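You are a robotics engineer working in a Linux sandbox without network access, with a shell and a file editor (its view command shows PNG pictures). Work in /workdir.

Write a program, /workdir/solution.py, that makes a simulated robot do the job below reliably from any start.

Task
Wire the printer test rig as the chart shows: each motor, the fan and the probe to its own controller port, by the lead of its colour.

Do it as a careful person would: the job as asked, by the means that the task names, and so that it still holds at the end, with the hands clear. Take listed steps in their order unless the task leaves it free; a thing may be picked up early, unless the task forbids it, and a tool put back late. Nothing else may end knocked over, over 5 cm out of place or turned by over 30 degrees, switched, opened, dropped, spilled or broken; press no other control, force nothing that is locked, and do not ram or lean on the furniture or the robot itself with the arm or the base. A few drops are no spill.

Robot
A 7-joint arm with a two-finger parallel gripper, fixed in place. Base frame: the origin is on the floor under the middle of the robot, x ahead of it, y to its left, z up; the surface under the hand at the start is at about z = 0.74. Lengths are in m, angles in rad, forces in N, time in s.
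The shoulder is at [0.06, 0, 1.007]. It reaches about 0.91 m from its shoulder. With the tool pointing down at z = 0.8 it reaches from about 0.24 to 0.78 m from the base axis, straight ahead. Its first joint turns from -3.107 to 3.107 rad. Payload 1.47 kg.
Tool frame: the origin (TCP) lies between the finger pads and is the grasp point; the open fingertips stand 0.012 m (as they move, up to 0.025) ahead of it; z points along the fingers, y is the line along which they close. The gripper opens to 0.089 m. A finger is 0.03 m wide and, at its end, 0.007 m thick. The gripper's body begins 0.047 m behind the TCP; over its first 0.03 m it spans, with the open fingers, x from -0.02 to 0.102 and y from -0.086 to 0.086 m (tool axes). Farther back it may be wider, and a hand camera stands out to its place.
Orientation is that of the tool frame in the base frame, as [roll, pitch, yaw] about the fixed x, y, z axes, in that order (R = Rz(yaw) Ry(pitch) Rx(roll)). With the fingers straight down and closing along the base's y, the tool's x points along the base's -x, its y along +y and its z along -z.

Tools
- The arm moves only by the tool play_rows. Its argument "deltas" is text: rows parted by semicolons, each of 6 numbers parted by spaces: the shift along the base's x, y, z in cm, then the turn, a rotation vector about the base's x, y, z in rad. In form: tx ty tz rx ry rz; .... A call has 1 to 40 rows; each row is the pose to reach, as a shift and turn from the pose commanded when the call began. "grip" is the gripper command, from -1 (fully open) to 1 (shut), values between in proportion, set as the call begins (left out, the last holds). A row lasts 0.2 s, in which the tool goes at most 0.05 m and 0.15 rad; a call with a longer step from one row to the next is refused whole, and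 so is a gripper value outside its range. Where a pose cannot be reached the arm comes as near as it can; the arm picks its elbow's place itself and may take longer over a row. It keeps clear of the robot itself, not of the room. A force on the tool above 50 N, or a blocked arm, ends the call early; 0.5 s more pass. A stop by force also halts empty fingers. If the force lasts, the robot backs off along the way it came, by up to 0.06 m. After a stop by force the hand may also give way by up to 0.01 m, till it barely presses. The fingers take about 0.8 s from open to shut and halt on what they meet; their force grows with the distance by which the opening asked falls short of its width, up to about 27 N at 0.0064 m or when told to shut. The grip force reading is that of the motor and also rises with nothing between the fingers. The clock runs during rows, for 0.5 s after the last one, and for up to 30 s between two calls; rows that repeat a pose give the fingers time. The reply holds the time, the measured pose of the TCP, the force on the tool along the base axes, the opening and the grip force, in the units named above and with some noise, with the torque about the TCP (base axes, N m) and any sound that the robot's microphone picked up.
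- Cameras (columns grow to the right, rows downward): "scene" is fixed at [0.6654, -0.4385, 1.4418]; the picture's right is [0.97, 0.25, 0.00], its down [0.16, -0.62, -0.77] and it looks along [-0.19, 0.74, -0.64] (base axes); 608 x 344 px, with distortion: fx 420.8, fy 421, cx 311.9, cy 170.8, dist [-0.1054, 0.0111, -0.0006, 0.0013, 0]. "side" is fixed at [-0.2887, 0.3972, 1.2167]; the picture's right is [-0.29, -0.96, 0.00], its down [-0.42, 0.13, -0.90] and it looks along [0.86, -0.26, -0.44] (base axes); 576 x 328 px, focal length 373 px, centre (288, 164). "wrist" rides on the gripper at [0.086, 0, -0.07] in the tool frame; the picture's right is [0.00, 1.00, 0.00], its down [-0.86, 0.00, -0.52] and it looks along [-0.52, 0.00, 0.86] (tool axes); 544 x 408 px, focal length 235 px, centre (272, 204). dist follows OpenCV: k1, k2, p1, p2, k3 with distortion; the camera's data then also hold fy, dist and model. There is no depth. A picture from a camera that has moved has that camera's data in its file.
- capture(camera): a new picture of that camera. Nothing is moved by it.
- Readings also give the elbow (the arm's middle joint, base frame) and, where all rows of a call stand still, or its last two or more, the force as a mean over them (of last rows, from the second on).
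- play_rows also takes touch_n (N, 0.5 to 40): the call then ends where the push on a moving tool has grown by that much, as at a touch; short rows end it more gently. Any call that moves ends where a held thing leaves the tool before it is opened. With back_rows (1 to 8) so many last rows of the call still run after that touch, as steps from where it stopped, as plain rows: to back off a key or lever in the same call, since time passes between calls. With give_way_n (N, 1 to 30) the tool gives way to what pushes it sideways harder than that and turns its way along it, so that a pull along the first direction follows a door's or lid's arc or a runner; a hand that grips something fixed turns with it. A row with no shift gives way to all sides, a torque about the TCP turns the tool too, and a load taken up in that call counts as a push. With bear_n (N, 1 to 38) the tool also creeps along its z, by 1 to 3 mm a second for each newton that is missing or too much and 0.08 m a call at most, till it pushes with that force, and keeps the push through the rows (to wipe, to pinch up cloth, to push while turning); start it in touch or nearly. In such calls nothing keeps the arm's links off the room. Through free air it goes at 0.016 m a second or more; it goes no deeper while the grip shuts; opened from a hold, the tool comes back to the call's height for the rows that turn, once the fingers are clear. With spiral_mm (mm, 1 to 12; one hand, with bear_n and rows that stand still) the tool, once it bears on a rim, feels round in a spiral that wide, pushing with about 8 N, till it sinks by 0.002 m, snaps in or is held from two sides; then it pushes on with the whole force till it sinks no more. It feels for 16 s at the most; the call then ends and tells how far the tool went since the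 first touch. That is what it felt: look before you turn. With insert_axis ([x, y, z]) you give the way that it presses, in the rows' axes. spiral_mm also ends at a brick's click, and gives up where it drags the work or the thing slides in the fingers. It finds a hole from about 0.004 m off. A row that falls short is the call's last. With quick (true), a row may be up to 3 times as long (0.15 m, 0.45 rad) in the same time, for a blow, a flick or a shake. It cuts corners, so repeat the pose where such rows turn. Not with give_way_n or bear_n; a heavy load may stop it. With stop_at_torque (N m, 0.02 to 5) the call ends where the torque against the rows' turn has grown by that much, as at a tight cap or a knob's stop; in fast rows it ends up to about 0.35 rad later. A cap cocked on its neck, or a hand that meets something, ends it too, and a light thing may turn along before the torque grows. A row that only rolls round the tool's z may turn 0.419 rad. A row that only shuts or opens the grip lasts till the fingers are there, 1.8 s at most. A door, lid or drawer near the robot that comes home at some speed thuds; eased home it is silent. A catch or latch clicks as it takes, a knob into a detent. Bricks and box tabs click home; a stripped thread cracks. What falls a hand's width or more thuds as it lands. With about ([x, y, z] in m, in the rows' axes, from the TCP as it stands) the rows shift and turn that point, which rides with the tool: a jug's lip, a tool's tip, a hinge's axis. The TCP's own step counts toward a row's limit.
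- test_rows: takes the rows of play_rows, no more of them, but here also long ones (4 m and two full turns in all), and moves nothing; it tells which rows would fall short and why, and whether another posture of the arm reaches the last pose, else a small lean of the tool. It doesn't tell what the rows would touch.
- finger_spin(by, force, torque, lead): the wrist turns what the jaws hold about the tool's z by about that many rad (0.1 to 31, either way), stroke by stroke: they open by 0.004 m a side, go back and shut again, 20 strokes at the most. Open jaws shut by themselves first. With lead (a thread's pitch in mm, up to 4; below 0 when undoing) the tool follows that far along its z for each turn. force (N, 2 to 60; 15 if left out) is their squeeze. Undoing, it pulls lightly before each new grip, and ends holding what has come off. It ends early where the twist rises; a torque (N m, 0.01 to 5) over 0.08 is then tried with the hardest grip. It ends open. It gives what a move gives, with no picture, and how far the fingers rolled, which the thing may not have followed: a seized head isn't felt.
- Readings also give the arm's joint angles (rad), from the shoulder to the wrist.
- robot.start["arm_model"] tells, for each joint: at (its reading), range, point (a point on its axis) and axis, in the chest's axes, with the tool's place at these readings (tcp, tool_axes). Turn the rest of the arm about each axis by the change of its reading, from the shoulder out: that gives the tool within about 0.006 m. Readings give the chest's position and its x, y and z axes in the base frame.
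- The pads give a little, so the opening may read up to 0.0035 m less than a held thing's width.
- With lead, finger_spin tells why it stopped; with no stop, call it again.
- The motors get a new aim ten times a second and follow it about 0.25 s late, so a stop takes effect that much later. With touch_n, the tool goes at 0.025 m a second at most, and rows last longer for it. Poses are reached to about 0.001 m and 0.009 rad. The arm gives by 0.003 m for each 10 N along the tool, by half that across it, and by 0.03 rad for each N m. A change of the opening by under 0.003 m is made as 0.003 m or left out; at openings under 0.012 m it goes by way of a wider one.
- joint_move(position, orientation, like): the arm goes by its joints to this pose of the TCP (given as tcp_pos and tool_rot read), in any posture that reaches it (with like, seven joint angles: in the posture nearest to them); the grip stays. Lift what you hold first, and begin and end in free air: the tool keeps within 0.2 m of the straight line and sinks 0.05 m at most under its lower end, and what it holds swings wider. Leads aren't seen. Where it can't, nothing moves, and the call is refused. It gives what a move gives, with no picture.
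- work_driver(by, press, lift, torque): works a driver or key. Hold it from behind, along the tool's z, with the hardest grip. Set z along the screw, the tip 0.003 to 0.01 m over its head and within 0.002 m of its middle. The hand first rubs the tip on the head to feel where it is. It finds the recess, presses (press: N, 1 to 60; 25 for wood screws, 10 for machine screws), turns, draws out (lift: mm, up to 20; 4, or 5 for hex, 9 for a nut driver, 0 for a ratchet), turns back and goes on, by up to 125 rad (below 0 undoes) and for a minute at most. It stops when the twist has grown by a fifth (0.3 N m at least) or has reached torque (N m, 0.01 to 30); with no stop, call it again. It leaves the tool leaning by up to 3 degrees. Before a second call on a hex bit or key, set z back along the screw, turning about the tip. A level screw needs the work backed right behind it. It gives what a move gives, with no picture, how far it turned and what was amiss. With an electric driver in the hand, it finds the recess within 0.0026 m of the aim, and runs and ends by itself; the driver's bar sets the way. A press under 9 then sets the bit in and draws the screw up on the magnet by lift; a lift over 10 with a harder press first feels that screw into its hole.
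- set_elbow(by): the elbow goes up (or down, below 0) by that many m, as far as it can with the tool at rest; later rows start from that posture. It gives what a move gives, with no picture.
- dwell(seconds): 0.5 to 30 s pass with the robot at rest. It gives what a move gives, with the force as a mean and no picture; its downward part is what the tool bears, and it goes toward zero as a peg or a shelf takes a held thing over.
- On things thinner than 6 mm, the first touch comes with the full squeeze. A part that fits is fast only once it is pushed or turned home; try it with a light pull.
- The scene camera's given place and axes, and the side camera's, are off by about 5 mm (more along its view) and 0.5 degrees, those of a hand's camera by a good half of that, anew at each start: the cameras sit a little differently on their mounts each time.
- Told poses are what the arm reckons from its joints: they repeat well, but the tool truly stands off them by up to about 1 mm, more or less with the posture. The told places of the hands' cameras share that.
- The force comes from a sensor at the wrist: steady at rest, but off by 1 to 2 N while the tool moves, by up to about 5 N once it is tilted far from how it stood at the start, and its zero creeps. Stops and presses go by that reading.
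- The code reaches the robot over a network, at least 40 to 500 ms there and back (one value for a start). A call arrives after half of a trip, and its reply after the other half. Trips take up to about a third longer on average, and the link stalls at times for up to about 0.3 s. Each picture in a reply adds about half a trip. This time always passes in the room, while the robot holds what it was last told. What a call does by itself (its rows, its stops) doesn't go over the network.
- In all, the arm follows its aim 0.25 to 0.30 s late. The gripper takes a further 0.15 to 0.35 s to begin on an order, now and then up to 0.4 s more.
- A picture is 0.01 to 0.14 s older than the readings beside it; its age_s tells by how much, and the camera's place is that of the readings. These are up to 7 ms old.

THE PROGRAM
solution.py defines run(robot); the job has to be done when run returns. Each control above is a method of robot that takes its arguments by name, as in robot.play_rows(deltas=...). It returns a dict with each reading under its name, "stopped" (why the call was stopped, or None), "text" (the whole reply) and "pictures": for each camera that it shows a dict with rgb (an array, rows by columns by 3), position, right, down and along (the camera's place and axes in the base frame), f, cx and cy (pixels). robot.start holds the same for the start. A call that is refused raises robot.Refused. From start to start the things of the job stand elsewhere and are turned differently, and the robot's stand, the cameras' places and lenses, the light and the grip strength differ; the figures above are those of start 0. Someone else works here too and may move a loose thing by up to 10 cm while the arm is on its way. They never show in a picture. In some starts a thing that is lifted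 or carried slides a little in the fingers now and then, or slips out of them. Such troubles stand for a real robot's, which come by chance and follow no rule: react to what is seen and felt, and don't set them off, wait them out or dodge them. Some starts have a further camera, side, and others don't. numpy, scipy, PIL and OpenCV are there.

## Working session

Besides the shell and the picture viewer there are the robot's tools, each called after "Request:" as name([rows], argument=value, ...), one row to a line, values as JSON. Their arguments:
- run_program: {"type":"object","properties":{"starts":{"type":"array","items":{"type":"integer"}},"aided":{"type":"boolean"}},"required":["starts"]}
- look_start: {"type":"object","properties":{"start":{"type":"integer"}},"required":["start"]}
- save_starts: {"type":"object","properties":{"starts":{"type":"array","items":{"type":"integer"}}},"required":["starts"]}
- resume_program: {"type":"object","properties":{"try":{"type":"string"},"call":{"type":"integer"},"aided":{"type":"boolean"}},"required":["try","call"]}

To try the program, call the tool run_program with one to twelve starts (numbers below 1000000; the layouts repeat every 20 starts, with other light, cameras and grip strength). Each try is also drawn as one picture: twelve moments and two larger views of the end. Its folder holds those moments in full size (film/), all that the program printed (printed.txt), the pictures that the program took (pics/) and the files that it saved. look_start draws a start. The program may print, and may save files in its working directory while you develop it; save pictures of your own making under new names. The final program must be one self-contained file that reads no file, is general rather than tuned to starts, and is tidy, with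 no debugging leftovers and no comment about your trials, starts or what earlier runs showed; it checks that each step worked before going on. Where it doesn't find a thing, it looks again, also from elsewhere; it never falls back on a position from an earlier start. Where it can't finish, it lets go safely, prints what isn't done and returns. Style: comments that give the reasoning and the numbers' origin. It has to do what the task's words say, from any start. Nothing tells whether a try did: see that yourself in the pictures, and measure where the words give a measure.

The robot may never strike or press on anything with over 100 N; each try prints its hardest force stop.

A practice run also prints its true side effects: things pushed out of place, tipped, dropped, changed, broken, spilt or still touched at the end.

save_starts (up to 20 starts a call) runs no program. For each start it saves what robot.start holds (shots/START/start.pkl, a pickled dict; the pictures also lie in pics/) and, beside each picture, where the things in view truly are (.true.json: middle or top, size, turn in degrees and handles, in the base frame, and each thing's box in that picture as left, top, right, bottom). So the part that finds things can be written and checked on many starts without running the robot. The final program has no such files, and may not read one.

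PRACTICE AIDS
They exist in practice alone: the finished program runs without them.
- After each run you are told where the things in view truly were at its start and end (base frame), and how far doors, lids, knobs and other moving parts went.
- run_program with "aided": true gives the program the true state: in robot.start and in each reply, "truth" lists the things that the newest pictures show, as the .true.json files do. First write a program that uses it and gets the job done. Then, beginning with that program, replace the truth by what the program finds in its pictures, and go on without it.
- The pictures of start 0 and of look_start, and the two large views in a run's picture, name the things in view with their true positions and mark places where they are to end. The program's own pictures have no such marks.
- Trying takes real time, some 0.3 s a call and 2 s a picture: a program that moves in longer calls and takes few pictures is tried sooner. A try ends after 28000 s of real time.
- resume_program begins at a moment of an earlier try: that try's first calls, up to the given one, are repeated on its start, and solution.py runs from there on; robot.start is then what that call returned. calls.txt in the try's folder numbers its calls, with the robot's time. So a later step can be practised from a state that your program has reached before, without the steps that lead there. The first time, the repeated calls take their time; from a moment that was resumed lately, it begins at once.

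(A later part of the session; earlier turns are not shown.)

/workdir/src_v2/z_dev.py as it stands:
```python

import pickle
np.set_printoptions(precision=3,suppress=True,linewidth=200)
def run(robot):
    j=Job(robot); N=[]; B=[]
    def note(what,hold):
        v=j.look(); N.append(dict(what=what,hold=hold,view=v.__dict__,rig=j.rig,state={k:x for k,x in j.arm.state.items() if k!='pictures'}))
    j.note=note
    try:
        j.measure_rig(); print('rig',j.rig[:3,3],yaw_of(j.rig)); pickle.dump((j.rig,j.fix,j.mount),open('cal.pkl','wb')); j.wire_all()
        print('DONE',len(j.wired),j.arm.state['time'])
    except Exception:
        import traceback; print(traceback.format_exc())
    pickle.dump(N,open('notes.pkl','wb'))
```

```bash
cd /workdir && cat src/d_rig.py src/e_leads.py src/f_find.py
```

```text
# ---------------------------------------------------------------------------- the rig

MARK_STEP = 0.0003      # grain of the rectified patches; about half a pixel in a close-up


def paint(kind, socket, x, y):
    """The look of a socket, its 'front' label or its 'top' label; x runs right, y down."""
    colour, end = socket
    image = np.empty(x.shape + (3,), np.float32)
    image[:] = (65, 63, 64) if end == 'port' else (115, 112, 110)

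    def box(width, height, down=0.0):
        return (abs(x) < width / 2) & (abs(y - down) < height / 2)

    if kind == 'hole':
        if colour in ROUND_HOLE:
            beyond = np.hypot(x, y) - ROUND_HOLE[colour] / 2
            rim, hole = beyond < 0.0008, beyond < 0
        else:
            rim, hole = box(0.0142, 0.0102), box(0.0126, 0.0086)
        image[rim], image[hole] = (135, 125, 115), (50, 38, 22)
        return image
    width, height = (0.026, 0.013) if kind == 'front' else (0.03 if end == 'port' else 0.04, 0.02)
    light = 0.85 if kind == 'front' else 1.0
    letters = len(CHART[colour][0])
    image[box(width, height)] = light * np.array((225, 222, 216))
    image[box(width, 0.28 * height, 0.36 * height)] = light * np.array(BAR[colour])
    # A grey block stands for the lettering.
    lettering = box(min(0.8 * width, 0.4 * height * letters), 0.38 * height, -0.15 * height)
    image[lettering] = light * 165
    return image


class Mark:
    """A socket or a label: where it is on the rig, and a template of it."""

    def __init__(self, kind, socket):
        self.kind, self.socket = kind, socket
        y = socket_y(socket)
        if kind == 'top':
            self.pose = frame(TOP_LABEL_X, y, RIG_TOP, yaw=-np.pi / 2, roll=np.pi)
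            half = (0.0165 if socket[1] == 'port' else 0.0225, 0.0125)
        else:
            z = SOCKET_Z if kind == 'hole' else FRONT_LABEL_Z
            self.pose = frame(0, y, z, yaw=-np.pi / 2, roll=-np.pi / 2)
            half = (0.0155, 0.0075) if kind == 'front' else (0.010, 0.007)
        self.xs, self.ys = spaced(half[0], MARK_STEP), spaced(half[1], MARK_STEP)
        x, y = np.meshgrid(self.xs, self.ys)
        shifts = np.array([-1, 0, 1]) * MARK_STEP / 3
        smooth = np.mean([paint(kind, socket, x + i, y + j) for i in shifts for j in shifts], 0)
        self.template = cv2.GaussianBlur(smooth, (0, 0), 1.7)

    def find(self, view, hidden, rig, margin):
        """The pixel at which the view shows this mark, or None."""
        pose = rig @ self.pose
        if view.sample(hidden, grid(pose, self.xs[::4], self.ys[::4]), 1.0).max() > 0.5:
            return None
        points = grid(pose, spaced(self.xs[-1] + margin, MARK_STEP),
                      spaced(self.ys[-1] + margin, MARK_STEP))
        patch = view.sample(view.rgb.astype(np.float32), points)
        score = cv2.matchTemplate(patch, self.template, cv2.TM_CCOEFF_NORMED)
        row, column = np.unravel_index(score.argmax(), score.shape)
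        inside = 0 < row < score.shape[0] - 1 and 0 < column < score.shape[1] - 1
        if not inside or score[row, column] < 0.8:      # true matches reach 0.85 to 0.98
            return None
        shift = [(index + summit(*line[index - 1:index + 2]) - len(line) // 2) * MARK_STEP
                 for index, line in ((column, score[row]), (row, score[:, column]))]
        return view.project(apply(pose, shift + [0.0]))


def summit(before, middle, after):
    """The top of the parabola through three neighbouring values, from the middle one."""
    return 0.5 * (before - after) / min(before - 2 * middle + after, -1e-9)


MARKS = [Mark(kind, socket) for kind in ('hole', 'front', 'top') for socket in SOCKETS]


def find_marks(view, rig, margin):
    hidden = view.gripper_mask().astype(np.float32)
    found = [(mark, mark.find(view, hidden, rig, margin)) for mark in MARKS]
    return [(mark, pixel) for mark, pixel in found if pixel is not None]


def spot_controller(view):
    """Search a picture for the controller's row of six top labels: (score, rig frame)."""
    step, half = 0.003, 0.6

    def features(image):
        red, green, blue = np.moveaxis(image.astype(np.float32), -1, 0)
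        return np.dstack([(red + green + blue) / 3, 2 * (red - green), 2 * (green - blue)])

    x, y = np.meshgrid(spaced(0.1065, step / 3), spaced(0.0135, step / 3))
    strip = np.zeros(x.shape + (3,), np.float32)
    nearest = np.argmin([abs(x + line[1]) for line in CHART.values()], 0)
    for index, (colour, line) in enumerate(CHART.items()):
        strip[nearest == index] = paint('top', (colour, 'port'), x + line[1], y)[nearest == index]
    strip = features(cv2.GaussianBlur(strip, (0, 0), 2.0)[1::3, 1::3])
    # Search round the place that the camera looks at, kept within the arm's ring of work.
    level = BENCH_Z + RIG_TOP
    aim = view.hit(view.centre, level)
    bearing = np.arctan2(aim[1], aim[0])
    middle = frame(z=level, yaw=bearing) @ frame(0.6)
    image = features(cv2.GaussianBlur(view.rgb, (0, 0), 0.6))
    ticks = spaced(half, step)
    best = (-1.0, None)
    for turn in np.radians(np.arange(-90, 91, 3)):      # the sockets face the robot's side
        plane = middle @ frame(yaw=turn - np.pi / 2, roll=np.pi)
        top = view.sample(image, grid(plane, ticks, ticks))
        score = cv2.matchTemplate(top, strip, cv2.TM_CCOEFF_NORMED)
        row, column = np.unravel_index(score.argmax(), score.shape)
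        if score[row, column] > best[0]:
            spot = apply(plane, (ticks[column + strip.shape[1] // 2],
                                 ticks[row + strip.shape[0] // 2], 0))
            best = (score[row, column],
                    frame(spot[0], spot[1], BENCH_Z, bearing + turn) @ frame(-TOP_LABEL_X))
    return best


def adjust(views, rig, fix, margin):
    """Fit the rig's pose and the wrist camera's true mounting to the marks in all views."""
    sightings = []
    for view in views:
        view.fix = fix
        found = find_marks(view, rig, margin)
        if found:
            sightings.append((view, np.array([mark.pose[:3, 3] for mark, _ in found]),
                              np.array([pixel for _, pixel in found])))
    count = sum(len(pixels) for _, _, pixels in sightings)
    if count < 5:
        raise Trouble('too few labels of the rig in sight')

    def misses(x):
        errors = []
        for view, points, pixels in sightings:
            view.fix = frame(*x[4:])
            errors.append((view.project(apply(frame(*x[:4]), points)) - pixels).ravel())
        # What is told (bench height, mounting to 3 mm and 0.3 degrees) holds the rest in place.
        return np.concatenate(errors + [[(x[2] - BENCH_Z) / 0.005], x[4:7] / 0.003, x[7:] / 0.005])

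    start = np.r_[rig[:3, 3], yaw_of(rig), fix[:3, 3],
                  Rotation.from_matrix(fix[:3, :3]).as_euler('xyz')[::-1]]
    x = least_squares(misses, start, loss='soft_l1', f_scale=0.5, x_scale=0.001).x
    miss = np.median(abs(misses(x)[:2 * count]))
    return frame(*x[:4]), frame(*x[4:]), count, miss


# ---------------------------------------------------------------------------- the leads

# Plug frame: origin in the middle of the body's front, x toward the nose, z up.
# Per lead: the body's length, width and height, the nose's length and width, and the length
# and the root radius of the sleeve that guards the cable.
Shape = namedtuple('Shape', 'length width height nose nose_width sleeve sleeve_radius')
SHAPE = dict.fromkeys(CHART, Shape(0.027, 0.015, 0.012, 0.012, 0.012, 0.011, 0.0036))
SHAPE['black'] = Shape(0.026, 0.012, 0.012, 0.010, 0.0055, 0.011, 0.0036)
SHAPE['white'] = Shape(0.026, 0.012, 0.012, 0.014, 0.0035, 0.011, 0.0036)
CABLE_RADIUS = 0.002
OCTAGON = np.array([(0, np.cos(k * np.pi / 4), np.sin(k * np.pi / 4)) for k in range(8)])


def ramp(value, low, high):
    """0 at low and 1 at high, which may lie either way round."""
    return np.clip((value - low) / (high - low), 0, 1)


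def disc(width):
    return cv2.getStructuringElement(cv2.MORPH_ELLIPSE, (width, width))


def lead_colours(view, rig):
    """For each lead, how much each pixel is of its colour (0 to 1); also 'wood'.

    Colours are taken as log ratios to the bench's own, which cancels light and colour cast.
    Each ramp straddles the half-way point between the wood's cluster and the lead's.
    """
    image = cv2.GaussianBlur(view.rgb.astype(np.float32), (0, 0), 0.6) + 8
    bench = view.cover([apply(rig, corners((-0.3, -0.005), (-0.45, 0.45), (0,)))])
    bench &= ~view.gripper_mask()
    wood = np.median(image[bench] if bench.sum() > 5000 else image[:200].reshape(-1, 3), 0)
    red, light, blue = np.moveaxis(np.log(image / wood), -1, 0)
    reddish, bluish = red - light, blue - light
    plain = ramp(abs(reddish + 0.15), 0.45, 0.25) * ramp(bluish, 0.75, 0.6)
    grey = plain * ramp(bluish, 0.17, 0.35)
    shares = {'red': ramp(reddish, 0.2, 0.45),
              'green': ramp(reddish + 0.5 * np.maximum(bluish, 0), -0.17, -0.42) * ramp(bluish, 0.5, 0.3),
              'blue': ramp(bluish, 0.58, 0.82),
              'yellow': ramp(bluish, -0.18, -0.38) * ramp(abs(reddish + 0.05), 0.35, 0.2)}
    # Where a strong colour blends into the wood, the pixels look white or black.
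    apart = 1 - cv2.dilate(np.max([shares[name] for name in ('red', 'green', 'blue')], 0), disc(7))
    # From afar the black cable is only a line that is darker than what lies beside it.
    line = ramp(cv2.morphologyEx(red, cv2.MORPH_BLACKHAT, disc(9)), 0.22, 0.47)
    shares['white'] = apart * grey * ramp(light, -0.4, -0.2)
    shares['black'] = apart * np.max([grey * ramp(light, -0.25, -0.45), plain * ramp(light, -0.8, -1.15),
                                      line * ramp(light, -0.15, -0.3)], 0)
    shares['wood'] = (ramp(abs(bluish), 0.33, 0.23) * ramp(abs(reddish), 0.33, 0.23)
                      * ramp(light, -1.2, -0.9) * (1 - shares['black']))
    return shares


def ring(x, radius):
    return OCTAGON * radius + (x, 0, 0)


def body_solid(shape, swell=0.0):
    wide, high = shape.width / 2 + swell, shape.height / 2 + swell
    return corners((-shape.length - swell, swell), (-wide, wide), (-high, high))


def plug_solids(shape, swell=0.0):
    """What has the lead's colour, as convex pieces: the body, the sleeve, 8 mm of cable."""
    root, end = -shape.length, -shape.length - shape.sleeve
    thin = CABLE_RADIUS + swell
    return [body_solid(shape, swell),
            np.vstack([ring(root, shape.sleeve_radius + swell), ring(end, thin + 0.0006)]),
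            np.vstack([ring(end, thin), ring(end - 0.008, thin)])]


class Outline:
    """Scores poses of a plug by how much of its colour their outline takes in."""
    FINE = 3        # outlines are drawn on pixels this many times finer

    def __init__(self, view, evidence, around):
        self.view = view
        box = view.project(around + corners(*[(-0.04, 0.04)] * 2, (-0.012, 0.012)))
        size = np.array(evidence.shape[::-1])
        self.corner = np.clip(np.floor(box.min(0)), 0, size - 2).astype(int)
        far = np.clip(np.ceil(box.max(0)), self.corner + 2, size).astype(int)
        crop = evidence[self.corner[1]:far[1], self.corner[0]:far[0]].astype(np.float32)
        self.evidence = cv2.resize(crop, None, fx=self.FINE, fy=self.FINE)
        # Sums are given in mm2 at the plug, so that near and far views can be compared.
        depth = apply(inverse(view.pose), around)[2]
        self.unit = (1000 * depth / view.focal[0] / self.FINE) ** 2

    def mask(self, pose, solids):
        mask = np.zeros(self.evidence.shape, np.uint8)
        for solid in solids:
            fine = (self.view.project(apply(pose, solid)) - self.corner + 0.5) * self.FINE - 0.5
            hull = cv2.convexHull(np.round(16 * np.clip(fine, -9999, 9999)).astype(np.int32))
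            cv2.fillConvexPoly(mask, hull, 1, shift=4)
        return mask

    def score(self, pose, solids):
        mask = self.mask(pose, solids)
        return self.unit * cv2.mean(self.evidence, mask)[0] * cv2.countNonZero(mask)


def climb(score, start, steps, rounds=4):
    """Pattern search: try each coordinate's step both ways, and halve the steps when stuck."""
    best, steps = np.array(start, float), np.array(steps, float)
    top = score(best)
    for _ in range(rounds):
        for _ in range(12):
            before = top
            for shift in np.vstack([np.diag(steps), -np.diag(steps)])[np.tile(steps > 0, 2)]:
                value = score(best + shift)
                if value > top:
                    best, top = best + shift, value
            if top == before:
                break
        steps /= 2
    return best, top




def rig_solids():
    """The controller and the six devices with what stands on them, in the rig frame."""
    solids = [corners((0, 0.11), (-0.109, 0.109), (0, RIG_TOP))]
    for _, _, y in CHART.values():
        solids.append(corners((0, 0.085), (y - 0.027, y + 0.027), (0, RIG_TOP)))
        solids.append(corners((0.03, 0.085), (y - 0.023, y + 0.023), (RIG_TOP, 0.105)))
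    return solids


class Sight:
    """A view with its pixels sorted by lead; what the gripper or the rig covers is left out."""

    def __init__(self, view, rig):
        self.view, self.rig = view, rig
        self.colours = lead_colours(view, rig)
        self.open = ~view.gripper_mask()
        # The gaps between the boxes lie in deep shadow, so the row counts as one block.
        row = corners((0, 0.11), (-0.338, 0.338), (0, RIG_TOP))
        self.clear = self.open & ~view.cover([apply(rig, solid) for solid in rig_solids() + [row]], 1)

    def remoteness(self, points):
        """The camera's distance from a 2-D array of points, plus 1 m where it cannot see them."""
        hidden = self.view.sample(1 - self.clear.astype(np.float32), points, 1.0)
        return np.linalg.norm(points - self.view.pose[:3, 3], axis=-1) + hidden

    def evidence(self, colour, where):
        """+1 for the lead's colour, -1 for bare wood, a little less than 0 for anything else."""
        own = self.colours[colour]
        return ((own - np.maximum(self.colours['wood'], 0.2) * (1 - own)) * where).astype(np.float32)

    def thick_spots(self, evidence):
        """Places before the rig where the colour is wider than two cables side by side."""
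        step = 0.001
        points = grid(raised(self.rig, 0.006) @ frame(-0.16), spaced(0.17, step), spaced(0.42, step))
        level = cv2.filter2D(self.view.sample(evidence, points), -1, disc(13) / disc(13).sum())
        level = cv2.GaussianBlur(level, (0, 0), 3)
        peaks = (level > 0.3) & (level >= cv2.dilate(level, np.ones((15, 15), np.uint8)))
        return sorted(zip(level[peaks], points[peaks]), key=lambda spot: -spot[0])[:8]


def tally(sights, names, masks):
    """The share of pixels of the named colours within one mask per sight."""
    masks = [mask & sight.clear for sight, mask in zip(sights, masks)]
    count = sum(mask.sum() for mask in masks)
    return sum(sight.colours[name][mask].sum() for sight, mask in zip(sights, masks)
               for name in names) / max(count, 20)


# clearness: how much of the body shows the lead's colour, and more if bare wood lies round it.
Plug = namedtuple('Plug', 'colour pose clearness')


def body_middle(plug):
    return apply(plug.pose, (-SHAPE[plug.colour].length / 2, 0, 0))


def fit_plug(sights, evidences, colour, spot):
    """The plug that lies with its body's middle near a spot, or None if that is no plug."""
    shape = SHAPE[colour]
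    best_two = np.argsort([sight.remoteness(spot[None, None])[0, 0] for sight in sights])[:2]
    outlines = [Outline(sights[index].view, evidences[index], spot) for index in best_two]
    sights = [sights[index] for index in best_two]

    def pose_of(x):
        return frame(spot[0] + x[0], spot[1] + x[1], spot[2], x[2]) @ frame(shape.length / 2)

    def score(x):
        # Colours bleed or shrink at their edges; a free swell keeps that from shifting the fit.
        pose, solids = pose_of(x), plug_solids(shape, np.clip(x[3], -0.001, 0.0015))
        return sum(outline.score(pose, solids) for outline in outlines)

    start = max(((0, 0, turn, 0) for turn in np.arange(12) * np.pi / 12), key=score)
    best, _ = climb(score, start, (0.003, 0.003, 0.15, 0), 2)
    # The body looks the same from both ends; only the sleeve and the cable tell them apart.
    best, _ = max((climb(score, best + (0, 0, flip, 0), (0.002, 0.002, 0.08, 0), 2) for flip in (0, np.pi)),
                  key=lambda fit: fit[1])
    pose = pose_of(climb(score, best, (0.001, 0.001, 0.04, 0.0006), 3)[0])

    def masks(solids):
        return [sight.view.cover([apply(pose, solid) for solid in solids]) for sight in sights]

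    core = masks([body_solid(shape, -0.0015)])
    halo = [far & ~near for far, near in zip(masks([body_solid(shape, 0.007)]), masks(plug_solids(shape, 0.002)))]
    fill = tally(sights, [colour], core)
    # A plug is of its own colour but for a cable across it, and wood shows round it.
    wood, own = tally(sights, ['wood'], halo), tally(sights, [colour], halo)
    plausible = fill > 0.5 and tally(sights, ['wood'], core) < 0.15 and wood > 0.15 and own < 0.5
    # What seems to lie right at the rig's front is a label's colour bar.
    if plausible and apply(inverse(sights[0].rig) @ pose, (-shape.length / 2, 0, 0))[0] < -0.01:
        return Plug(colour, pose, fill + 0.3 * (wood > 0.3 and own < 0.25))
    return None


def find_plugs(sights, colour, known=(), near=None):
    """The loose plugs of a lead, clearest first; those at the known poses are left out."""
    solids = [apply(pose, solid) for pose in known for solid in plug_solids(SHAPE[colour], 0.002)]
    evidences = [sight.evidence(colour, sight.clear & ~sight.view.cover(solids)) for sight in sights]
    spots = sorted((spot for sight, evidence in zip(sights, evidences)
                    for spot in sight.thick_spots(evidence)), key=lambda spot: -spot[0])
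    tried, plugs = [], []
    for _, spot in spots:
        if any(np.linalg.norm(spot - other) < 0.013 for other in tried):
            continue
        if near is not None and np.linalg.norm(spot - near) > 0.03:
            continue
        plug = fit_plug(sights, evidences, colour, spot)
        tried.append(spot)
        if plug and all(np.linalg.norm(body_middle(plug) - body_middle(other)) > 0.011 for other in plugs):
            tried.append(body_middle(plug))
            plugs.append(plug)
    return sorted(plugs, key=lambda plug: -plug.clearness)


def seat_fill(sights, colour, seat):
    """How much of a seated plug's rear end shows the lead's colour, in the two best views."""
    rear = apply(seat, corners((-0.034, -0.02), (-0.003, 0.003), (-0.002, 0.003)))
    sights = sorted(sights, key=lambda sight: sight.remoteness(rear.mean(0)[None, None])[0, 0])[:2]
    return tally(sights, [colour], [sight.view.cover([rear]) for sight in sights])
```

```bash
cd /workdir && cat src/g_plan.py src/y_log.py src/z_dev.py lg.py; ls runs | tail -15
```

```text
# ---------------------------------------------------------------------------- the bench

LEAD_LENGTH = 0.46              # between the fronts of a lead's two plug bodies
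CELL, STRIDE = 0.002, 0.006     # the grain of the top view, and of a traced cable
EDGE_X, EDGE_Y = -0.33, 0.39    # the bench's front and left edges, in the rig frame
PLUGGED_X = -0.045              # plugged-in plugs and their sleeves stand out to here

# Costs are in m: what a thing counts for against so much of a detour.
Grip = namedtuple('Grip', 'cost index middle yaw')
# A way to move a lead by its cable. grip and drop are frames on the bench with x toward the
# plugs; the cable runs through the fingers at the angle turn to that. length is how much of
# the lead hangs from the fingers, 0 if it is only dragged.
Relay = namedtuple('Relay', 'cost colour grip drop turn length')


class Record:
    """What has been tried with one lead, so that a step that failed is not just repeated."""

    def __init__(self):
        self.drags, self.missed_grips, self.poor_drops = 0, [], []

    @property
    def failures(self):
        return len(self.missed_grips) + len(self.poor_drops)


def heading(angle):
    return np.stack([np.cos(angle), np.sin(angle)], -1)


def repeats(points, spots):
    """For each point, how many of the spots lie within 0.02 m of it."""
    return sum(np.linalg.norm(points - spot, axis=-1) < 0.02 for spot in spots)


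def plugs_only(top):
    """A top view without the cables: only what is 10 mm wide is left."""
    return cv2.morphologyEx(top, cv2.MORPH_OPEN, disc(5))


class Bench:
    """A top view of where each lead lies, from one survey. Places are in the rig frame."""

    def __init__(self, sights, rig, shoulder):
        self.sights, self.rig = sights, rig
        self.shoulder = apply(inverse(rig), shoulder)[:2]
        self.xs, self.ys = spaced(0.24, CELL) - 0.24, spaced(0.46, CELL)
        points = grid(raised(rig, 0.003), self.xs, self.ys)
        nearest = np.argmin([sight.remoteness(points) for sight in sights], 0)
        self.seen = {}
        for colour in CHART:
            top = np.choose(nearest, [sight.view.sample(sight.colours[colour] * sight.clear, points)
                                      for sight in sights])
            # What is wider than two plugs, or faint, is the floor or the robot's foot.
            self.seen[colour] = ramp(cv2.morphologyEx(top, cv2.MORPH_TOPHAT, disc(17)), 0.35, 0.75)
        self.lying = dict(self.seen)    # once a lead is traced, with its hidden stretches too
        self.inside = np.float32((self.xs > EDGE_X + 0.02) & (self.ys[:, None] < EDGE_Y - 0.01))

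    def cells(self, points):
        return ((np.asarray(points)[..., :2] - (self.xs[0], self.ys[0])) / CELL).astype(np.float32)

    def read(self, image, points):
        cells = self.cells(points)
        values = cv2.remap(image, cells.reshape(1, -1, 2), None, cv2.INTER_LINEAR)
        return values.reshape(cells.shape[:-1])

    def others(self, colour):
        return np.max([self.lying[other] for other in CHART if other != colour], 0)

    def place(self, plug):
        """The middle of the plug's body, and its heading."""
        return apply(inverse(self.rig), body_middle(plug))[:2], yaw_of(inverse(self.rig) @ plug.pose)

    def thickest(self, colour):
        """Where a lead's plug may be if none shows its outline: a list of one place or none."""
        level = cv2.blur(self.seen[colour] * self.inside * (self.xs < PLUGGED_X), (7, 7))
        row, column = np.unravel_index(level.argmax(), level.shape)
        return [(np.array([self.xs[column], self.ys[row]]), 0.0)] if level.max() > 0.4 else []

    def trace(self, colour, middle, yaw):
        """A lead's course from the front of one plug on, a point every STRIDE (beam search)."""
        # Where the lead is not seen it most likely runs under another, for 0.08 m at the most.
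        own = cv2.GaussianBlur(self.seen[colour], (0, 0), 0.7)
        worth = np.maximum(own, 0.15 * self.others(colour) * cv2.dilate(own, disc(41)))
        turns = np.linspace(-0.45, 0.45, 7)     # no bend is tighter than 13 mm in radius
        # Two plugs that touch are seen as one with a wrong heading, so all headings get a chance.
        angles = yaw + np.pi + np.arange(12) * np.pi / 6
        along = STRIDE * np.arange(6) - SHAPE[colour].length / 2
        paths = middle + along[:, None] * heading(angles)[:, None]
        scores = self.read(worth, paths).sum(1) + 4 * (angles == angles[0])
        while (paths.shape[1] - 1) * STRIDE < LEAD_LENGTH:
            angles = (angles[:, None] + turns).ravel()
            paths = np.repeat(paths, len(turns), 0)
            ends = paths[:, -1] + STRIDE * heading(angles)
            scores = (scores[:, None] - 1.5 * turns ** 2).ravel() + self.read(worth, ends)
            order = np.argsort(-scores)
            states = np.round(np.column_stack([ends / CELL, angles / 0.15])[order])
            keep = order[np.sort(np.unique(states, axis=0, return_index=True)[1])[:400]]
            paths = np.concatenate([paths, ends[:, None]], 1)[keep]
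            angles, scores = angles[keep], scores[keep]
        return paths[0]

    def courses(self, plugs):
        """Trace each lead from its loose plugs. Beyond the bench only these courses count."""
        courses = {}
        for colour, found in plugs.items():
            traces = [self.trace(colour, *start) for start in list(map(self.place, found)) or self.thickest(colour)]
            if traces:
                courses[colour] = max(traces, key=lambda course: self.read(self.seen[colour], course).sum())
        for colour in CHART:
            line = np.zeros_like(self.inside)
            if colour in courses:
                cv2.polylines(line, [np.int32(self.cells(courses[colour]) + 0.5)], False, 1.0, 2)
            self.seen[colour] = self.seen[colour] * np.maximum(self.inside, cv2.dilate(line, disc(3)))
            self.lying[colour] = np.maximum(self.seen[colour], 0.7 * line)
        return courses

    def beyond_reach(self, points, margin=0.0):
        """How far points lie outside the ring that the hand reaches pointing down.

        Told is 0.24 to 0.78 m from the base's axis, which is 0.06 m behind the shoulder.
        """
        radius = np.linalg.norm(points - self.shoulder, axis=-1)
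        return np.maximum(np.maximum(0.19 - radius, radius - 0.71) + margin, 0)

    def hampered(self, plug):
        """Whether a plug lies among the plugged-in ones, or another where the fingers would land."""
        pose = inverse(self.rig) @ plug.pose
        inner = SHAPE[plug.colour].width / 2 + GAP
        lands = np.linspace(inner + 0.001, inner + FINGER_THICK, 4)
        points = grid(pose, spaced(FINGER_HALF, CELL) - 0.02, np.r_[-lands, lands])
        thick = plugs_only(np.max(list(self.seen.values()), 0))
        return pose[0, 3] > PLUGGED_X or self.read(thick, points).mean() > 0.08

    def cable_grips(self, colour, course, span, record):
        """The places at which the fingers could take a cable, within a span of its course."""
        others = self.others(colour)
        for index in range(*span):
            piece = course[index - 2:index + 3]         # about a finger's width
            middle, (dx, dy) = piece.mean(0), piece[0] - piece[-1]
            pose = frame(*middle, yaw=np.arctan2(dy, dx))
            clutter = self.read(others, grid(pose, spaced(0.018, CELL), spaced(0.018, CELL))).mean()
            far = np.vstack([course[:index - 7], course[index + 8:]])
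            # One cable right across makes a clutter of 0.11; it would be gripped as well.
            cost = (3 * clutter + 0.3 * (np.linalg.norm(far - middle, axis=1).min() < 0.022)
                    + 0.15 * (1 - self.read(self.seen[colour], piece).mean())
                    + 10 * max(middle[0] + FINGER_HALF - PLUGGED_X, 0)
                    + 0.1 * repeats(middle, record.missed_grips))
            yield Grip(cost, index, middle, yaw_of(pose))

    def landing(self, colour, offsets, goals, tether, record):
        """Where to lay a held cable down so that its plugs come to lie on bare wood.

        offsets are the plugs' places as seen from the fingers and goals their sockets' y, both
        from right to left; tether is None or a wired socket's y and the cable left to it.
        """
        others = self.others(colour)
        # The plug with the fingers beside it needs 38 mm; it lands to within about 15 mm.
        clutter = cv2.blur(cv2.blur(others + plugs_only(others), (19, 19)), (13, 15))
        x, y = np.meshgrid(np.arange(-0.36, -0.1, 0.005), spaced(0.34, 0.005))
        hands, options = np.column_stack([x.ravel(), y.ravel()]), []
        for yaw in spaced(0.6, 0.15):
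            cost = 0.08 * abs(yaw) + 5 * self.beyond_reach(hands) + 0.04 * repeats(hands, record.poor_drops)
            if tether:
                cost += 5 * np.maximum(np.linalg.norm(hands - (0, tether[0]), axis=1) - tether[1], 0)
            for offset, goal in zip(offsets, goals):
                spots = hands + frame(yaw=yaw)[:2, :2] @ offset
                cost += (1.5 * self.read(clutter, spots) + 5 * self.beyond_reach(spots)
                         + 0.5 * abs(spots[:, 1] - goal) + 0.25 * abs(spots[:, 0] + 0.1)
                         + 5 * np.maximum(spots[:, 0] + 0.075, 0) + 5 * np.maximum(abs(spots[:, 1]) - 0.33, 0))
            options.append((cost.min(), frame(*hands[cost.argmin()], yaw=yaw)))
        cost, pose = min(options, key=lambda option: option[0])
        # The plugs cannot be nearer to their sockets than the spread of the laid lead allows.
        return cost - 0.5 * abs(np.ptp(goals) - np.ptp([offset[1] for offset in offsets])), pose

    def lift(self, colour, course, sockets, record):
        """The best way to lift a lead, or its one loose end, and lay it before its sockets."""
        goals, last = sorted(socket_y(socket) for socket in sockets), len(course) - 1
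        whole = len(sockets) == 2
        ends = course[[0, last]] if whole else course[:1]

        def facing(grip):
            dx, dy = ends.mean(0) - grip.middle
            return np.arctan2(dy, dx)

        def cost(grip):
            # A lead keeps its shape. Held anywhere but at the tip of its U it lands twisted.
            skew = abs(np.cos(grip.yaw - facing(grip))) if whole else 0.0
            return (grip.cost + STRIDE * abs(grip.index - (last / 2 if whole else 12))
                    + 0.7 * max(skew - 0.4, 0) + 12 * self.beyond_reach(grip.middle))

        grip = min(self.cable_grips(colour, course, (22, last - 21) if whole else (10, 30), record), key=cost)
        pose = frame(*grip.middle, yaw=facing(grip))
        if whole:
            # Laid down, the U is 0.1 m wide, and its bend takes up 33 mm of each strand.
            side = np.copysign(0.05, (ends[0] - ends[1]) @ pose[:2, 1])
            offsets = [(STRIDE * grip.index - 0.046, side), (STRIDE * (last - grip.index) - 0.046, -side)]
            offsets, tether = sorted(offsets, key=lambda offset: offset[1]), None
        else:
            offsets = [(STRIDE * grip.index - 0.018, 0.0)]
            tether = sum(CHART[colour][1:]) - goals[0], STRIDE * (last - grip.index) - 0.09
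        more, drop = self.landing(colour, offsets, goals, tether, record)
        length = max(offset[0] for offset in offsets) + 0.035
        return cost(grip), Relay(more, colour, pose, drop, grip.yaw - facing(grip), length)

    def drag(self, colour, course, record):
        """The best way to drag a lead till the tip of its U lies free and within reach."""
        last = len(course) - 1
        tip = course[last // 2 - 3:last // 2 + 4].mean(0)

        def cost(grip):
            return grip.cost + 0.4 * STRIDE * abs(grip.index - last / 2) + 2 * self.beyond_reach(grip.middle)

        grip = min(self.cable_grips(colour, course, (10, last - 9), record), key=cost)
        shifts = np.stack(np.meshgrid(*[spaced(0.14, 0.01)] * 2), -1).reshape(-1, 2)
        ends = course[[0, last], 0][:, None] + shifts[:, 0]
        # The tip lags behind the fingers, so it is given 0.04 m to spare all round.
        costs = (0.3 * abs(np.linalg.norm(shifts, axis=1) - 0.07)
                 + 3 * self.read(cv2.blur(self.others(colour), (40, 40)), tip + shifts)
                 + 5 * self.beyond_reach(tip + shifts, 0.04) + 5 * self.beyond_reach(grip.middle + shifts)
                 + 5 * np.maximum(EDGE_X - 0.03 - tip[0] - shifts[:, 0], 0)
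                 + 5 * np.maximum(abs(tip[1] + shifts[:, 1]) - 0.34, 0)
                 + 10 * np.maximum(grip.middle[0] + shifts[:, 0] + FINGER_HALF - PLUGGED_X, 0)
                 + 5 * np.maximum(ends.max(0) + 0.02, 0) + 5 * np.maximum(EDGE_X + 0.1 - ends.min(0), 0))
        drop = frame(*(grip.middle + shifts[costs.argmin()]), yaw=grip.yaw)
        return cost(grip), Relay(0.0, colour, frame(*grip.middle, yaw=grip.yaw), drop, 0.0, 0.0)

    def relay(self, colour, course, sockets, record):
        """What to do next with a lead, and what that counts for against the other leads."""
        cost, relay = self.lift(colour, course, sockets, record)
        if len(sockets) == 2:
            drag_cost, drag = self.drag(colour, course, record)
            # A drag is an extra step, and the less promising the more often it has been tried.
            if drag_cost + 0.16 + 0.12 * record.drags < cost:
                cost, relay = drag_cost + 0.16, drag
            # A half wired lead comes first, then one whose tip lies where wired leads will hang.
            cost += 0.4 - 1.5 * max(course[len(course) // 2, 0] + 0.25, 0)
        # A lead that lies over this one is likely to be dragged along.
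        covered = STRIDE * self.read(self.others(colour), course).sum()
        return relay._replace(cost=relay.cost + cost + 3 * covered + 0.1 * record.failures)

    def wiring(self, plugs, sockets):
        """Which of a freshly laid lead's plugs goes first, and to which socket."""
        if len(plugs) == 1:
            return plugs[0], sockets[0]
        ahead = sum(heading(self.place(plug)[1]) for plug in plugs)
        plugs = sorted(plugs, key=lambda plug: self.place(plug)[0] @ (-ahead[1], ahead[0]))
        sockets = sorted(sockets, key=socket_y)

        def cost(index):
            x, y = self.place(plugs[1 - index])[0]
            beyond = (2 * index - 1) * (socket_y(sockets[index]) - y)
            # The first plug must not pass its twin, and should drag it as little as can be.
            return np.hypot(x, beyond) + 1.0 * (beyond < 0.03)

        index = min((0, 1), key=cost)
        return plugs[index], sockets[index]

_log=open('log.txt','w')
def print(*a):
    _log.write(' '.join(str(x) for x in a)+'\n'); _log.flush()

import pickle
np.set_printoptions(precision=3,suppress=True,linewidth=200)
class Counted:
    def __init__(s,r): s.r=r; s.count=0; s.start=r.start; s.Refused=r.Refused
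    def __getattr__(s,n):
        f=getattr(s.r,n)
        def g(**k):
            s.count+=1; out=f(**k)
            if isinstance(out,dict) and 'N' in str(out.get('stopped')) and 'force' in str(out.get('stopped')) and 'asked' not in str(out.get('stopped')): print('  STOP',s.count,out['stopped'][:100])
            return out
        return g
def run(robot):
    j=Job(Counted(robot)); N=[]; B=[]
    def note(what,hold):
        if what=='before': return
        v=j.look(); N.append(dict(what=what,hold=hold,view=v.__dict__,rig=j.rig,state={k:x for k,x in j.arm.state.items() if k!='pictures'}))
    j.note=note
    try:
        j.measure_rig(); print('rig',j.rig[:3,3],yaw_of(j.rig)); pickle.dump((j.rig,j.fix,j.mount),open('cal.pkl','wb'))
        if robot.start['time']>0:
            b=j.survey_all(0); j.wired={s for s in SOCKETS if seat_fill(b.sights,s[0],j.seat(s))>0.6}; j.entered=set(j.wired)
        j.wire_all()
        print('DONE',len(j.wired),j.arm.state['time'])
    except Exception:
        import traceback; print(traceback.format_exc())
    pickle.dump(N,open('notes.pkl','wb'))
import sys,re
for run in sys.argv[1:]:
    out=[]
    for l in open(run+'/log.txt'):
        l=l.strip(); w=l.split()
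        if l.startswith('SURVEY'): out.append(' | '+w[1])
        elif l.startswith('LAY'): out.append(' '+w[1][:3]+('~' if w[2]=='end' else '>' if w[2]=='drag' else ''))
        elif l.startswith('WIRE'): out.append(' '+w[1][0])
        elif l.startswith('TROUBLE'): out.append(' !'+' '.join(w[1:]).replace('the ','')[:32])
        elif l.startswith('behind'): out.append('B')
        elif l.startswith('STOP'): out.append(' STOP')
        elif l.startswith('PRESS'): out.append(' PRESS')
        elif l.startswith('grip') and w[1]!='0': out.append('r')
        elif l.startswith('land 0.032'): out.append('w')
        elif l.startswith('push False'): out.append('?')
        elif l.startswith(('DONE','NOT','Trouble','Traceback','solution.')) or 'Error' in l or 'Refused' in l: out.append(' '+l[:90])
    print(run[-7:],''.join(out))
013_start50
013_start62
013_start67
013_start69
014_start45
014_start51
014_start52
014_start53
014_start54
014_start55
014_start56
014_start57
014_start58
014_start59
014_start82
```

```bash
cd /workdir && python3 lg.py runs/014*; cat runs/014_start82/log.txt | cut -c1-330
```

```text
start45  | 0 whi p d | 1 blu p d | 2 bla p d | 3 gre p d | 4 red d p | 5 yel p d | 6 DONE 12 1246.8
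start51  | 0 red p d | 1 whi p d | 2 gre p !fingers landed on something 0.00 | 3 bla d p | 4 blu p d | 5 yel STOP !fingers did not get cable alone | 6 gre> | 7 gre p d | 8 yel p d | 9 DONE 12 1346.7
start52  | 0 gre p d | 1 red d p | 2 blu p d | 3 bla p d | 4 yel> | 5 yel d p | 6 whi d p | 7 DONE 12 1229.2
start53  | 0 red p d | 1 bla d?B p | 2 gre p d | 3 whi d p | 4 blu d p | 5 yel p d | 6 DONE 12 1178.3
start54  | 0 red p d !no posture carries plug to its s | 1 red~ d | 2 blu d p | 3 gre d p | 4 yel p d | 5 whi d p | 6 bla d p | 7 DONE 12 1413.0
start55  | 0 whi d p | 1 red p d | 2 bla d p | 3 gre d p | 4 yel p d | 5 blu p d | 6 DONE 12 1081.6
start56  | 0 whi p d | 1 bla p d | 2 red d p | 3 gre d p | 4 blu p d | 5 yel p d | 6 DONE 12 1169.0
start57  | 0 gre d p | 1 red d p | 2 bla d p | 3 whi p d | 4 blu p d | 5 yel p d | 6 DONE 12 1282.8
start58  | 0 whi d p | 1 blu p d | 2 gre d !fingers landed on something 0.00 | 3 bla> !fingers did not get cable alone | 4 redw !fingers did not get cable alone | 5 bla !a plug does not lie free | 6 gre d p | 7 bla p d | 8 yel d p | 9 redw !fingers did not get cable alone | 10 red d p !fingers landed on something 0.01 | 11 red~ p | 12 DONE 12 1404.2
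start59  | 0 blu !a plug does not lie free | 1 whi p d | 2 bla p d | 3 red d p | 4 yel d p !lead is caught | 5 yel~ p | 6 gre d p | 7 blu d p | 8 DONE 12 1411.7
start82  | 0 yel d p !fingers landed on something 0.00 | 1 whi p d | 2 yel~w !lead is caught | 3 yel~ !fingers did not get cable alone | 4 yel~ !lead is caught | 5 blu p d | 6 yel~ p | 7 gre !fingers did not get cable alone | 8 red p?B?? !plug does not click home | 9 red p?B?? !plug does not click home | 10 bla> | 11 bla d p | 12 gre> | 13 gre d p | 14 red d p | 15 DONE 12 1751.9
marks 133 0.0974211091953947
rig [ 0.62  -0.291  0.74 ] -1.3151198147438143e-05
SURVEY 0 43 call 46 0.0 0.0 0.0 0.0 0.0 0.0 0.0 0.0 0.0 0.0 0.0 0.1
  costs {'red': 0.59, 'gre': 0.49, 'blu': 0.43, 'yel': 0.31, 'bla': 0.6, 'whi': 0.4}
LAY yellow bend 71 [-0.169  0.065] 38 -> [-0.28 -0.09] 0 0.229
  land 0.018 0.0005 0.0
  cable 0.0 0.0036 [0.6 0.2 2.1]
  laid 0.0036
  plugs [(array([-0.161, -0.093]), -70, False), (array([-0.106, -0.037]), -42, False)]
WIRE device
  grip 0 0 False -0.0004 0.0152
  touch -10.8 -> -3.6 False  it sank and bears again, or is held from t
  push True -3.6:-1,-1,0 -3.6:-9,4,2 -3.6:-15,7,4 -3.6:-17,5,3 -0.6:-16,3,2 -0.2:-21,6,3 2.2:-20,3,1 /
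  plugs [(array([-0.103, -0.037]), -17, False)]
WIRE port
TROUBLE the fingers landed on something 0.0088
SURVEY 1 178 call 122 0.0 0.0 0.0 0.0 0.0 0.0 0.0 *0.9 0.0 0.0 0.0 0.0
  costs {'red': 0.61, 'gre': 0.45, 'blu': 0.44, 'yel': 0.46, 'bla': 0.6, 'whi': 0.44}
LAY white bend 101 [-0.358 -0.231] 24 -> [-0.28 -0.18] 0 0.223
  land 0.018 0.0013 0.0
  cable 0.0008 0.0036 [0.6 0.4 2.1]
  laid 0.0032
  plugs [(array([-0.101, -0.153]), -20, False), (array([-0.095, -0.245]), -5, False)]
WIRE port
  grip 0 0 True 0.0006 0.012
  touch -13.2 -> -6.2 False  it sank and bears again, or is held from t
  push True -6.2:-1,-0,0 -6.3:-9,2,3 -6.2:-16,4,5 -6.2:-20,4,5 -3.8:-19,2,2 -3.7:-25,4,3 1.0:-20,1,1 /
  plugs [(array([-0.095, -0.248]), -7, False)]
WIRE device
  grip 0 0 False 0.0003 0.012
  touch -10.6 -> -5.0 False  it sank and bears again, or is held from t
  push True -5.0:0,-0,-0 -4.9:-8,3,3 -5.0:-13,4,5 -4.9:-18,6,6 -4.9:-21,5,6 -4.6:-24,5,6 -2.0:-22,2,1 -1.0:-27,4,4 /
SURVEY 2 358 call 222 0.0 0.0 0.0 0.0 0.0 0.0 0.0 *0.9 0.0 0.0 *0.9 *0.9
  costs {'red': 0.58, 'gre': 0.46, 'blu': 0.44, 'yel': 0.37, 'bla': 0.64}
LAY yellow end 28 [-0.178 -0.14 ] 50 -> [-0.195 -0.085] 34 0.179
  land 0.018 0.0029 0.0
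  land 0.032 0.0048 0.0
  cable 0.003 0.0036 [-0.2 -0.3  0.1]
TROUBLE the lead is caught
SURVEY 3 414 call 253 0.0 0.0 0.0 0.0 0.0 0.0 0.0 *0.9 0.0 0.0 *0.9 *0.9
  costs {'red': 0.6, 'gre': 0.48, 'blu': 0.46, 'yel': 0.43, 'bla': 0.62}
LAY yellow end 8 [-0.181 -0.006] -81 -> [-0.15  -0.015] 0 0.089
  land 0.018 0.0005 0.0
  cable -0.0003 0.0 [-0.5 -0.3  1. ]
TROUBLE the fingers did not get the cable alone
SURVEY 4 456 call 283 0.0 0.0 0.0 0.0 0.0 0.0 0.0 *0.9 0.0 0.0 *0.9 *0.9
  costs {'red': 0.54, 'gre': 0.46, 'blu': 0.48, 'yel': 0.39, 'bla': 0.62}
LAY yellow end 169 [-0.197 -0.152] 73 -> [-0.19  -0.015] 0 0.125
  land 0.018 0.0004 0.0
  cable -0.0005 0.0025 [-0.4 -0.4  0.8]
TROUBLE the lead is caught
SURVEY 5 519 call 320 0.0 0.0 0.0 0.0 0.0 0.0 0.0 *1.0 0.0 0.0 *0.9 *0.9
  costs {'red': 0.62, 'gre': 0.45, 'blu': 0.44, 'yel': 0.45, 'bla': 0.64}
LAY blue bend 102 [-0.317 -0.148] 21 -> [-0.285  0.09 ] 0 0.223
  land 0.018 0.0014 0.0
  cable 0.0009 0.0036 [-0.9 -0.8  2.4]
  laid 0.0032
  plugs [(array([-0.094,  0.032]), 4, False), (array([-0.096,  0.114]), 4, False)]
WIRE port
  grip 0 0 False 0.0001 0.0152
  touch -9.7 -> -4.7 False  it sank and bears again, or is held from t
  push True -4.7:-0,1,0 -4.7:-7,2,3 -4.6:-15,3,7 -3.3:-16,2,6 -3.2:-22,4,7 0.4:-17,2,1 /
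  plugs [(array([-0.084,  0.12 ]), 26, False)]
WIRE device
  grip 0 0 False 0.0006 0.0148
  touch -8.7 -> -4.0 False  it sank and bears again, or is held from t
  push True -4.0:-0,1,1 -4.1:-7,1,4 -3.9:-14,2,6 -2.8:-17,2,6 -2.8:-22,1,7 1.2:-18,1,2 /
SURVEY 6 699 call 418 0.0 0.0 0.0 0.0 *0.9 *0.8 0.0 *0.9 0.0 0.0 *0.9 *0.9
  costs {'red': 0.64, 'gre': 0.46, 'yel': 0.41, 'bla': 0.64}
LAY yellow end 70 [-0.214 -0.067] -31 -> [-0.155 -0.015] 0 0.089
  land 0.018 0.0012 0.0
  cable 0.0007 0.0032 [-0.2 -0.7  2.2]
  laid 0.0032
  plugs [(array([-0.107,  0.001]), -16, False)]
WIRE port
  grip 0 0 False 0.0009 0.0152
  touch -10.6 -> -5.2 False  it sank and bears again, or is held from t
  push True -5.2:0,0,0 -5.2:-7,2,4 -4.7:-12,3,6 -4.5:-17,4,6 -0.6:-14,2,3 /
SURVEY 7 810 call 484 0.0 0.0 0.0 0.0 *0.9 *0.9 *1.0 *1.0 0.0 0.0 *0.9 *0.8
  costs {'red': 0.65, 'gre': 0.45, 'bla': 0.65}
LAY green bend 88 [-0.413  0.158] 22 -> [-0.285  0.15 ] 0 0.223
  land 0.018 -0.0072 0.0
  cable -0.0082 0.0 [-0.4 -0.1  0.5]
TROUBLE the fingers did not get the cable alone
SURVEY 8 851 call 514 0.0 0.0 0.0 0.0 *0.9 *0.9 *0.9 *0.9 0.0 0.0 *0.9 *0.9
  costs {'red': 0.56, 'gre': 0.65, 'bla': 0.61}
LAY red bend 62 [-0.359  0.176] -7 -> [-0.28  0.16] 0 0.235
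  land 0.018 0.0006 0.0
  cable 0.0 0.0036 [ 0.4 -0.8  2.1]
  laid 0.0032
  plugs [(array([-0.092,  0.121]), 13, False), (array([-0.086,  0.192]), 5, False)]
WIRE port
  grip 0 0 False 0.0002 0.0148
  touch -8.4 -> -5.9 False 
  push False -5.9:-5,1,-1 -5.9:-13,1,2 -5.9:-21,1,6 -6.0:-26,1,6 -5.9:-30,2,7 -5.4:-32,1,5 0.3:-23,1,-1 0.5:-29,1,2 2.6:-32,1,2 3.8:-32,1,2 
  behind 0.008 0.3
  push False 0.3:0,-0,-0 3.3:0,-0,-0 
  push False 3.3:0,-0,-0 
TROUBLE the plug does not click home
SURVEY 9 1029 call 605 0.0 0.0 0.0 0.0 *0.9 *0.9 *1.0 *0.9 0.0 0.0 *0.9 *1.0
  costs {'red': 0.58, 'gre': 0.89, 'bla': 0.62}
LAY red bend 84 [-0.251  0.091] 17 -> [-0.28   0.135] 0 0.223
  land 0.018 0.0006 0.0
  cable 0.0001 0.0036 [-0.4  0.1  2.3]
  laid 0.0036
  plugs [(array([-0.114,  0.06 ]), 6, False), (array([-0.089,  0.17 ]), -5, False)]
WIRE port
  grip 0 0 True 0.0032 0.0152
  touch -8.6 -> -5.5 False  it sank and bears again, or is held from t
  push False -5.5:-1,0,0 -5.6:-8,1,3 -5.5:-14,2,6 -5.4:-21,2,7 -5.3:-23,2,8 -4.8:-27,2,6 -4.3:-31,2,6 -2.7:-31,2,5 -1.9:-31,1,4 1.1:-31,1,2 3.5:-29,0,2 
  behind 0.008 0.1
  push False 0.1:0,-0,-0 3.4:-0,-0,0 
  push False 3.4:-0,-0,0 
TROUBLE the plug does not click home
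SURVEY 10 1174 call 687 0.0 0.0 0.0 0.0 *0.9 *0.8 *0.9 *0.9 0.0 0.0 *0.9 *0.9
  costs {'red': 0.7, 'gre': 0.71, 'bla': 0.64}
LAY black drag 0 [-0.191 -0.37 ] 40 -> [-0.251 -0.27 ] 40 0.0
  land 0.018 0.0048 0.0037
  cable 0.0027 0.0025 [-0.4  0.6  2.7]
  laid 0.0025
SURVEY 11 1220 call 720 0.0 0.0 0.0 0.0 *0.9 *0.8 *0.9 *1.0 0.0 0.0 *0.9 *0.8
  costs {'red': 0.69, 'gre': 0.69, 'bla': 0.48}
LAY black bend 107 [-0.268 -0.314] 6 -> [-0.265 -0.18 ] 0 0.223
  land 0.018 0.0015 0.0
  cable 0.0009 0.0036 [0.5 0.3 1.8]
  laid 0.0029
  plugs [(array([-0.074, -0.244]), -2, False), (array([-0.102, -0.144]), -13, False)]
WIRE device
  grip 0 0 False 0.0006 0.012
  touch -8.7 -> -0.1 True  it sank and bears again, or is held from t
  plugs [(array([-0.102, -0.128]), 11, False)]
WIRE port
  grip 0 0 True 0.004 0.012
  touch -7.8 -> -3.8 False  it sank and bears again, or is held from t
  push True -3.8:-0,0,0 -3.7:-8,2,3 -3.7:-15,4,6 -3.7:-19,4,6 -3.7:-24,4,6 -3.4:-29,5,6 -2.0:-28,4,4 /
SURVEY 12 1389 call 810 0.0 0.0 0.0 0.0 *0.9 *0.9 *1.0 *1.0 *0.8 *0.8 *0.9 *0.9
  costs {'red': 0.71, 'gre': 0.68}
LAY green drag 0 [-0.163  0.097] -114 -> [-0.153  0.027] -114 0.0
  land 0.018 0.0011 0.0
  cable 0.0006 0.0029 [-0.4  0.6  2.4]
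  laid 0.0029
SURVEY 13 1432 call 843 0.0 0.0 0.0 0.0 *0.9 *0.9 *1.0 *1.0 *0.9 *0.9 *0.9 *0.8
  costs {'red': 0.69, 'gre': 0.49}
LAY green bend 72 [-0.199 -0.01 ] 83 -> [-0.265  0.17 ] 0 0.223
  land 0.018 0.0011 0.0
  cable 0.0007 0.0029 [0.9 0.9 2.5]
  laid 0.0029
  plugs [(array([-0.087,  0.122]), 10, False), (array([-0.072,  0.227]), 9, False)]
WIRE device
  grip 0 0 False -0.0003 0.0148
  touch -11.0 -> -1.5 True  it sank and bears again, or is held from t
  plugs [(array([-0.084,  0.118]), 1, False)]
WIRE port
  grip 0 0 False 0.0 0.0148
  touch -13.1 -> -4.2 False  it sank and bears again, or is held from t
  push True -4.2:-1,1,0 -4.1:-8,3,3 -4.2:-14,4,5 -1.4:-11,2,2 /
SURVEY 14 1578 call 922 0.0 0.0 *1.0 *0.9 *0.9 *0.9 *1.0 *1.0 *0.9 *0.9 *0.9 *0.8
  costs {'red': 0.77}
LAY red bend 110 [-0.262  0.057] 18 -> [-0.27  0.24] 0 0.229
  land 0.018 0.0011 0.0
  cable 0.0004 0.0036 [ 0.5 -0.4  2.8]
  laid 0.0036
  plugs [(array([-0.1  ,  0.281]), -5, False), (array([-0.072,  0.179]), -3, False)]
WIRE device
  grip 0 0 False 0.0004 0.0152
  touch -14.8 -> -7.2 False  it sank and bears again, or is held from t
  push True -7.2:-2,-1,0 -7.2:-9,-0,3 -6.6:-14,0,6 -4.0:-13,0,4 -2.1:-15,1,3 /
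  plugs [(array([-0.069,  0.176]), -9, False)]
WIRE port
  grip 0 0 True 0.0055 0.0148
  touch -9.8 -> -3.4 False 
  push True -3.4:-7,1,-4 -3.4:-13,2,-1 -2.8:-19,3,2 -2.5:-24,3,4 2.3:-19,2,-1 /
SURVEY 15 1752 call 1014 *0.9 *0.9 *1.0 *0.9 *1.0 *0.9 *1.0 *1.0 *0.9 *0.8 *0.9 *0.8
DONE 12 1751.9
```

```bash
cd /workdir && grep -n -B6 -A8 STOP runs/014_start51/log.txt | cut -c1-300; sed -n 548,585p runs/014_start82/calls.txt | cut -c1-260
```

```text
72-  touch -9.9 -> -3.5 False  it sank and bears again, or is held from t
73-  push True -3.5:-1,0,-0 -3.6:-8,1,3 -3.6:-14,0,5 -1.3:-13,0,2 -0.1:-16,0,3 /
74-SURVEY 5 894 call 463 *0.9 *0.9 0.0 0.0 *0.9 *0.9 0.0 0.0 *0.9 *0.9 *0.9 *1.0
75-  costs {'gre': 0.7, 'yel': 0.49}
76-LAY yellow bend 86 [-0.341  0.096] -12 -> [-0.265 -0.08 ] 0 0.223
77-  land 0.018 0.001 0.0
78:  STOP 469 stopped in row 1: the force on the tool passed its limit at 50 N (the readings are from after the st
79-  cable 0.0011 0.006 [ 0.9 -0.4  0.2]
80-TROUBLE the fingers did not get the cable alone
81-SURVEY 6 925 call 489 *0.9 *0.9 0.0 0.0 *0.9 *0.9 0.0 0.0 *0.9 *0.9 *0.9 *0.9
82-  costs {'gre': 0.7, 'yel': 0.7}
83-LAY green drag 0 [-0.262  0.15 ] 25 -> [-0.262  0.22 ] 25 0.0
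84-  land 0.018 0.0006 0.0
85-  cable 0.0003 0.0029 [-0.9 -0.8  2.2]
86-  laid 0.0029
548 943.2 s play_rows
549 944.3 s play_rows
550 945.4 s play_rows
551 946.4 s play_rows
552 947.8 s play_rows
553 965.0 s play_rows
554 966.1 s play_rows
555 967.1 s play_rows
556 968.2 s play_rows
557 969.3 s play_rows
558 970.3 s play_rows
559 971.4 s play_rows
560 972.5 s play_rows
561 973.5 s play_rows
562 974.6 s play_rows
563 975.6 s play_rows
564 976.7 s play_rows
565 977.8 s play_rows
566 978.8 s play_rows
567 981.1 s play_rows
568 982.4 s play_rows
569 982.5 s test_rows
570 984.2 s play_rows
571 984.3 s capture
572 986.8 s play_rows
573 988.9 s play_rows
574 990.2 s play_rows
575 991.3 s play_rows
576 991.4 s capture
577 993.5 s play_rows
578 995.0 s play_rows
579 997.3 s play_rows
580 999.0 s play_rows
581 1001.0 s play_rows
582 1003.2 s play_rows
583 1004.5 s play_rows
584 1004.6 s test_rows
585 1006.8 s play_rows
```

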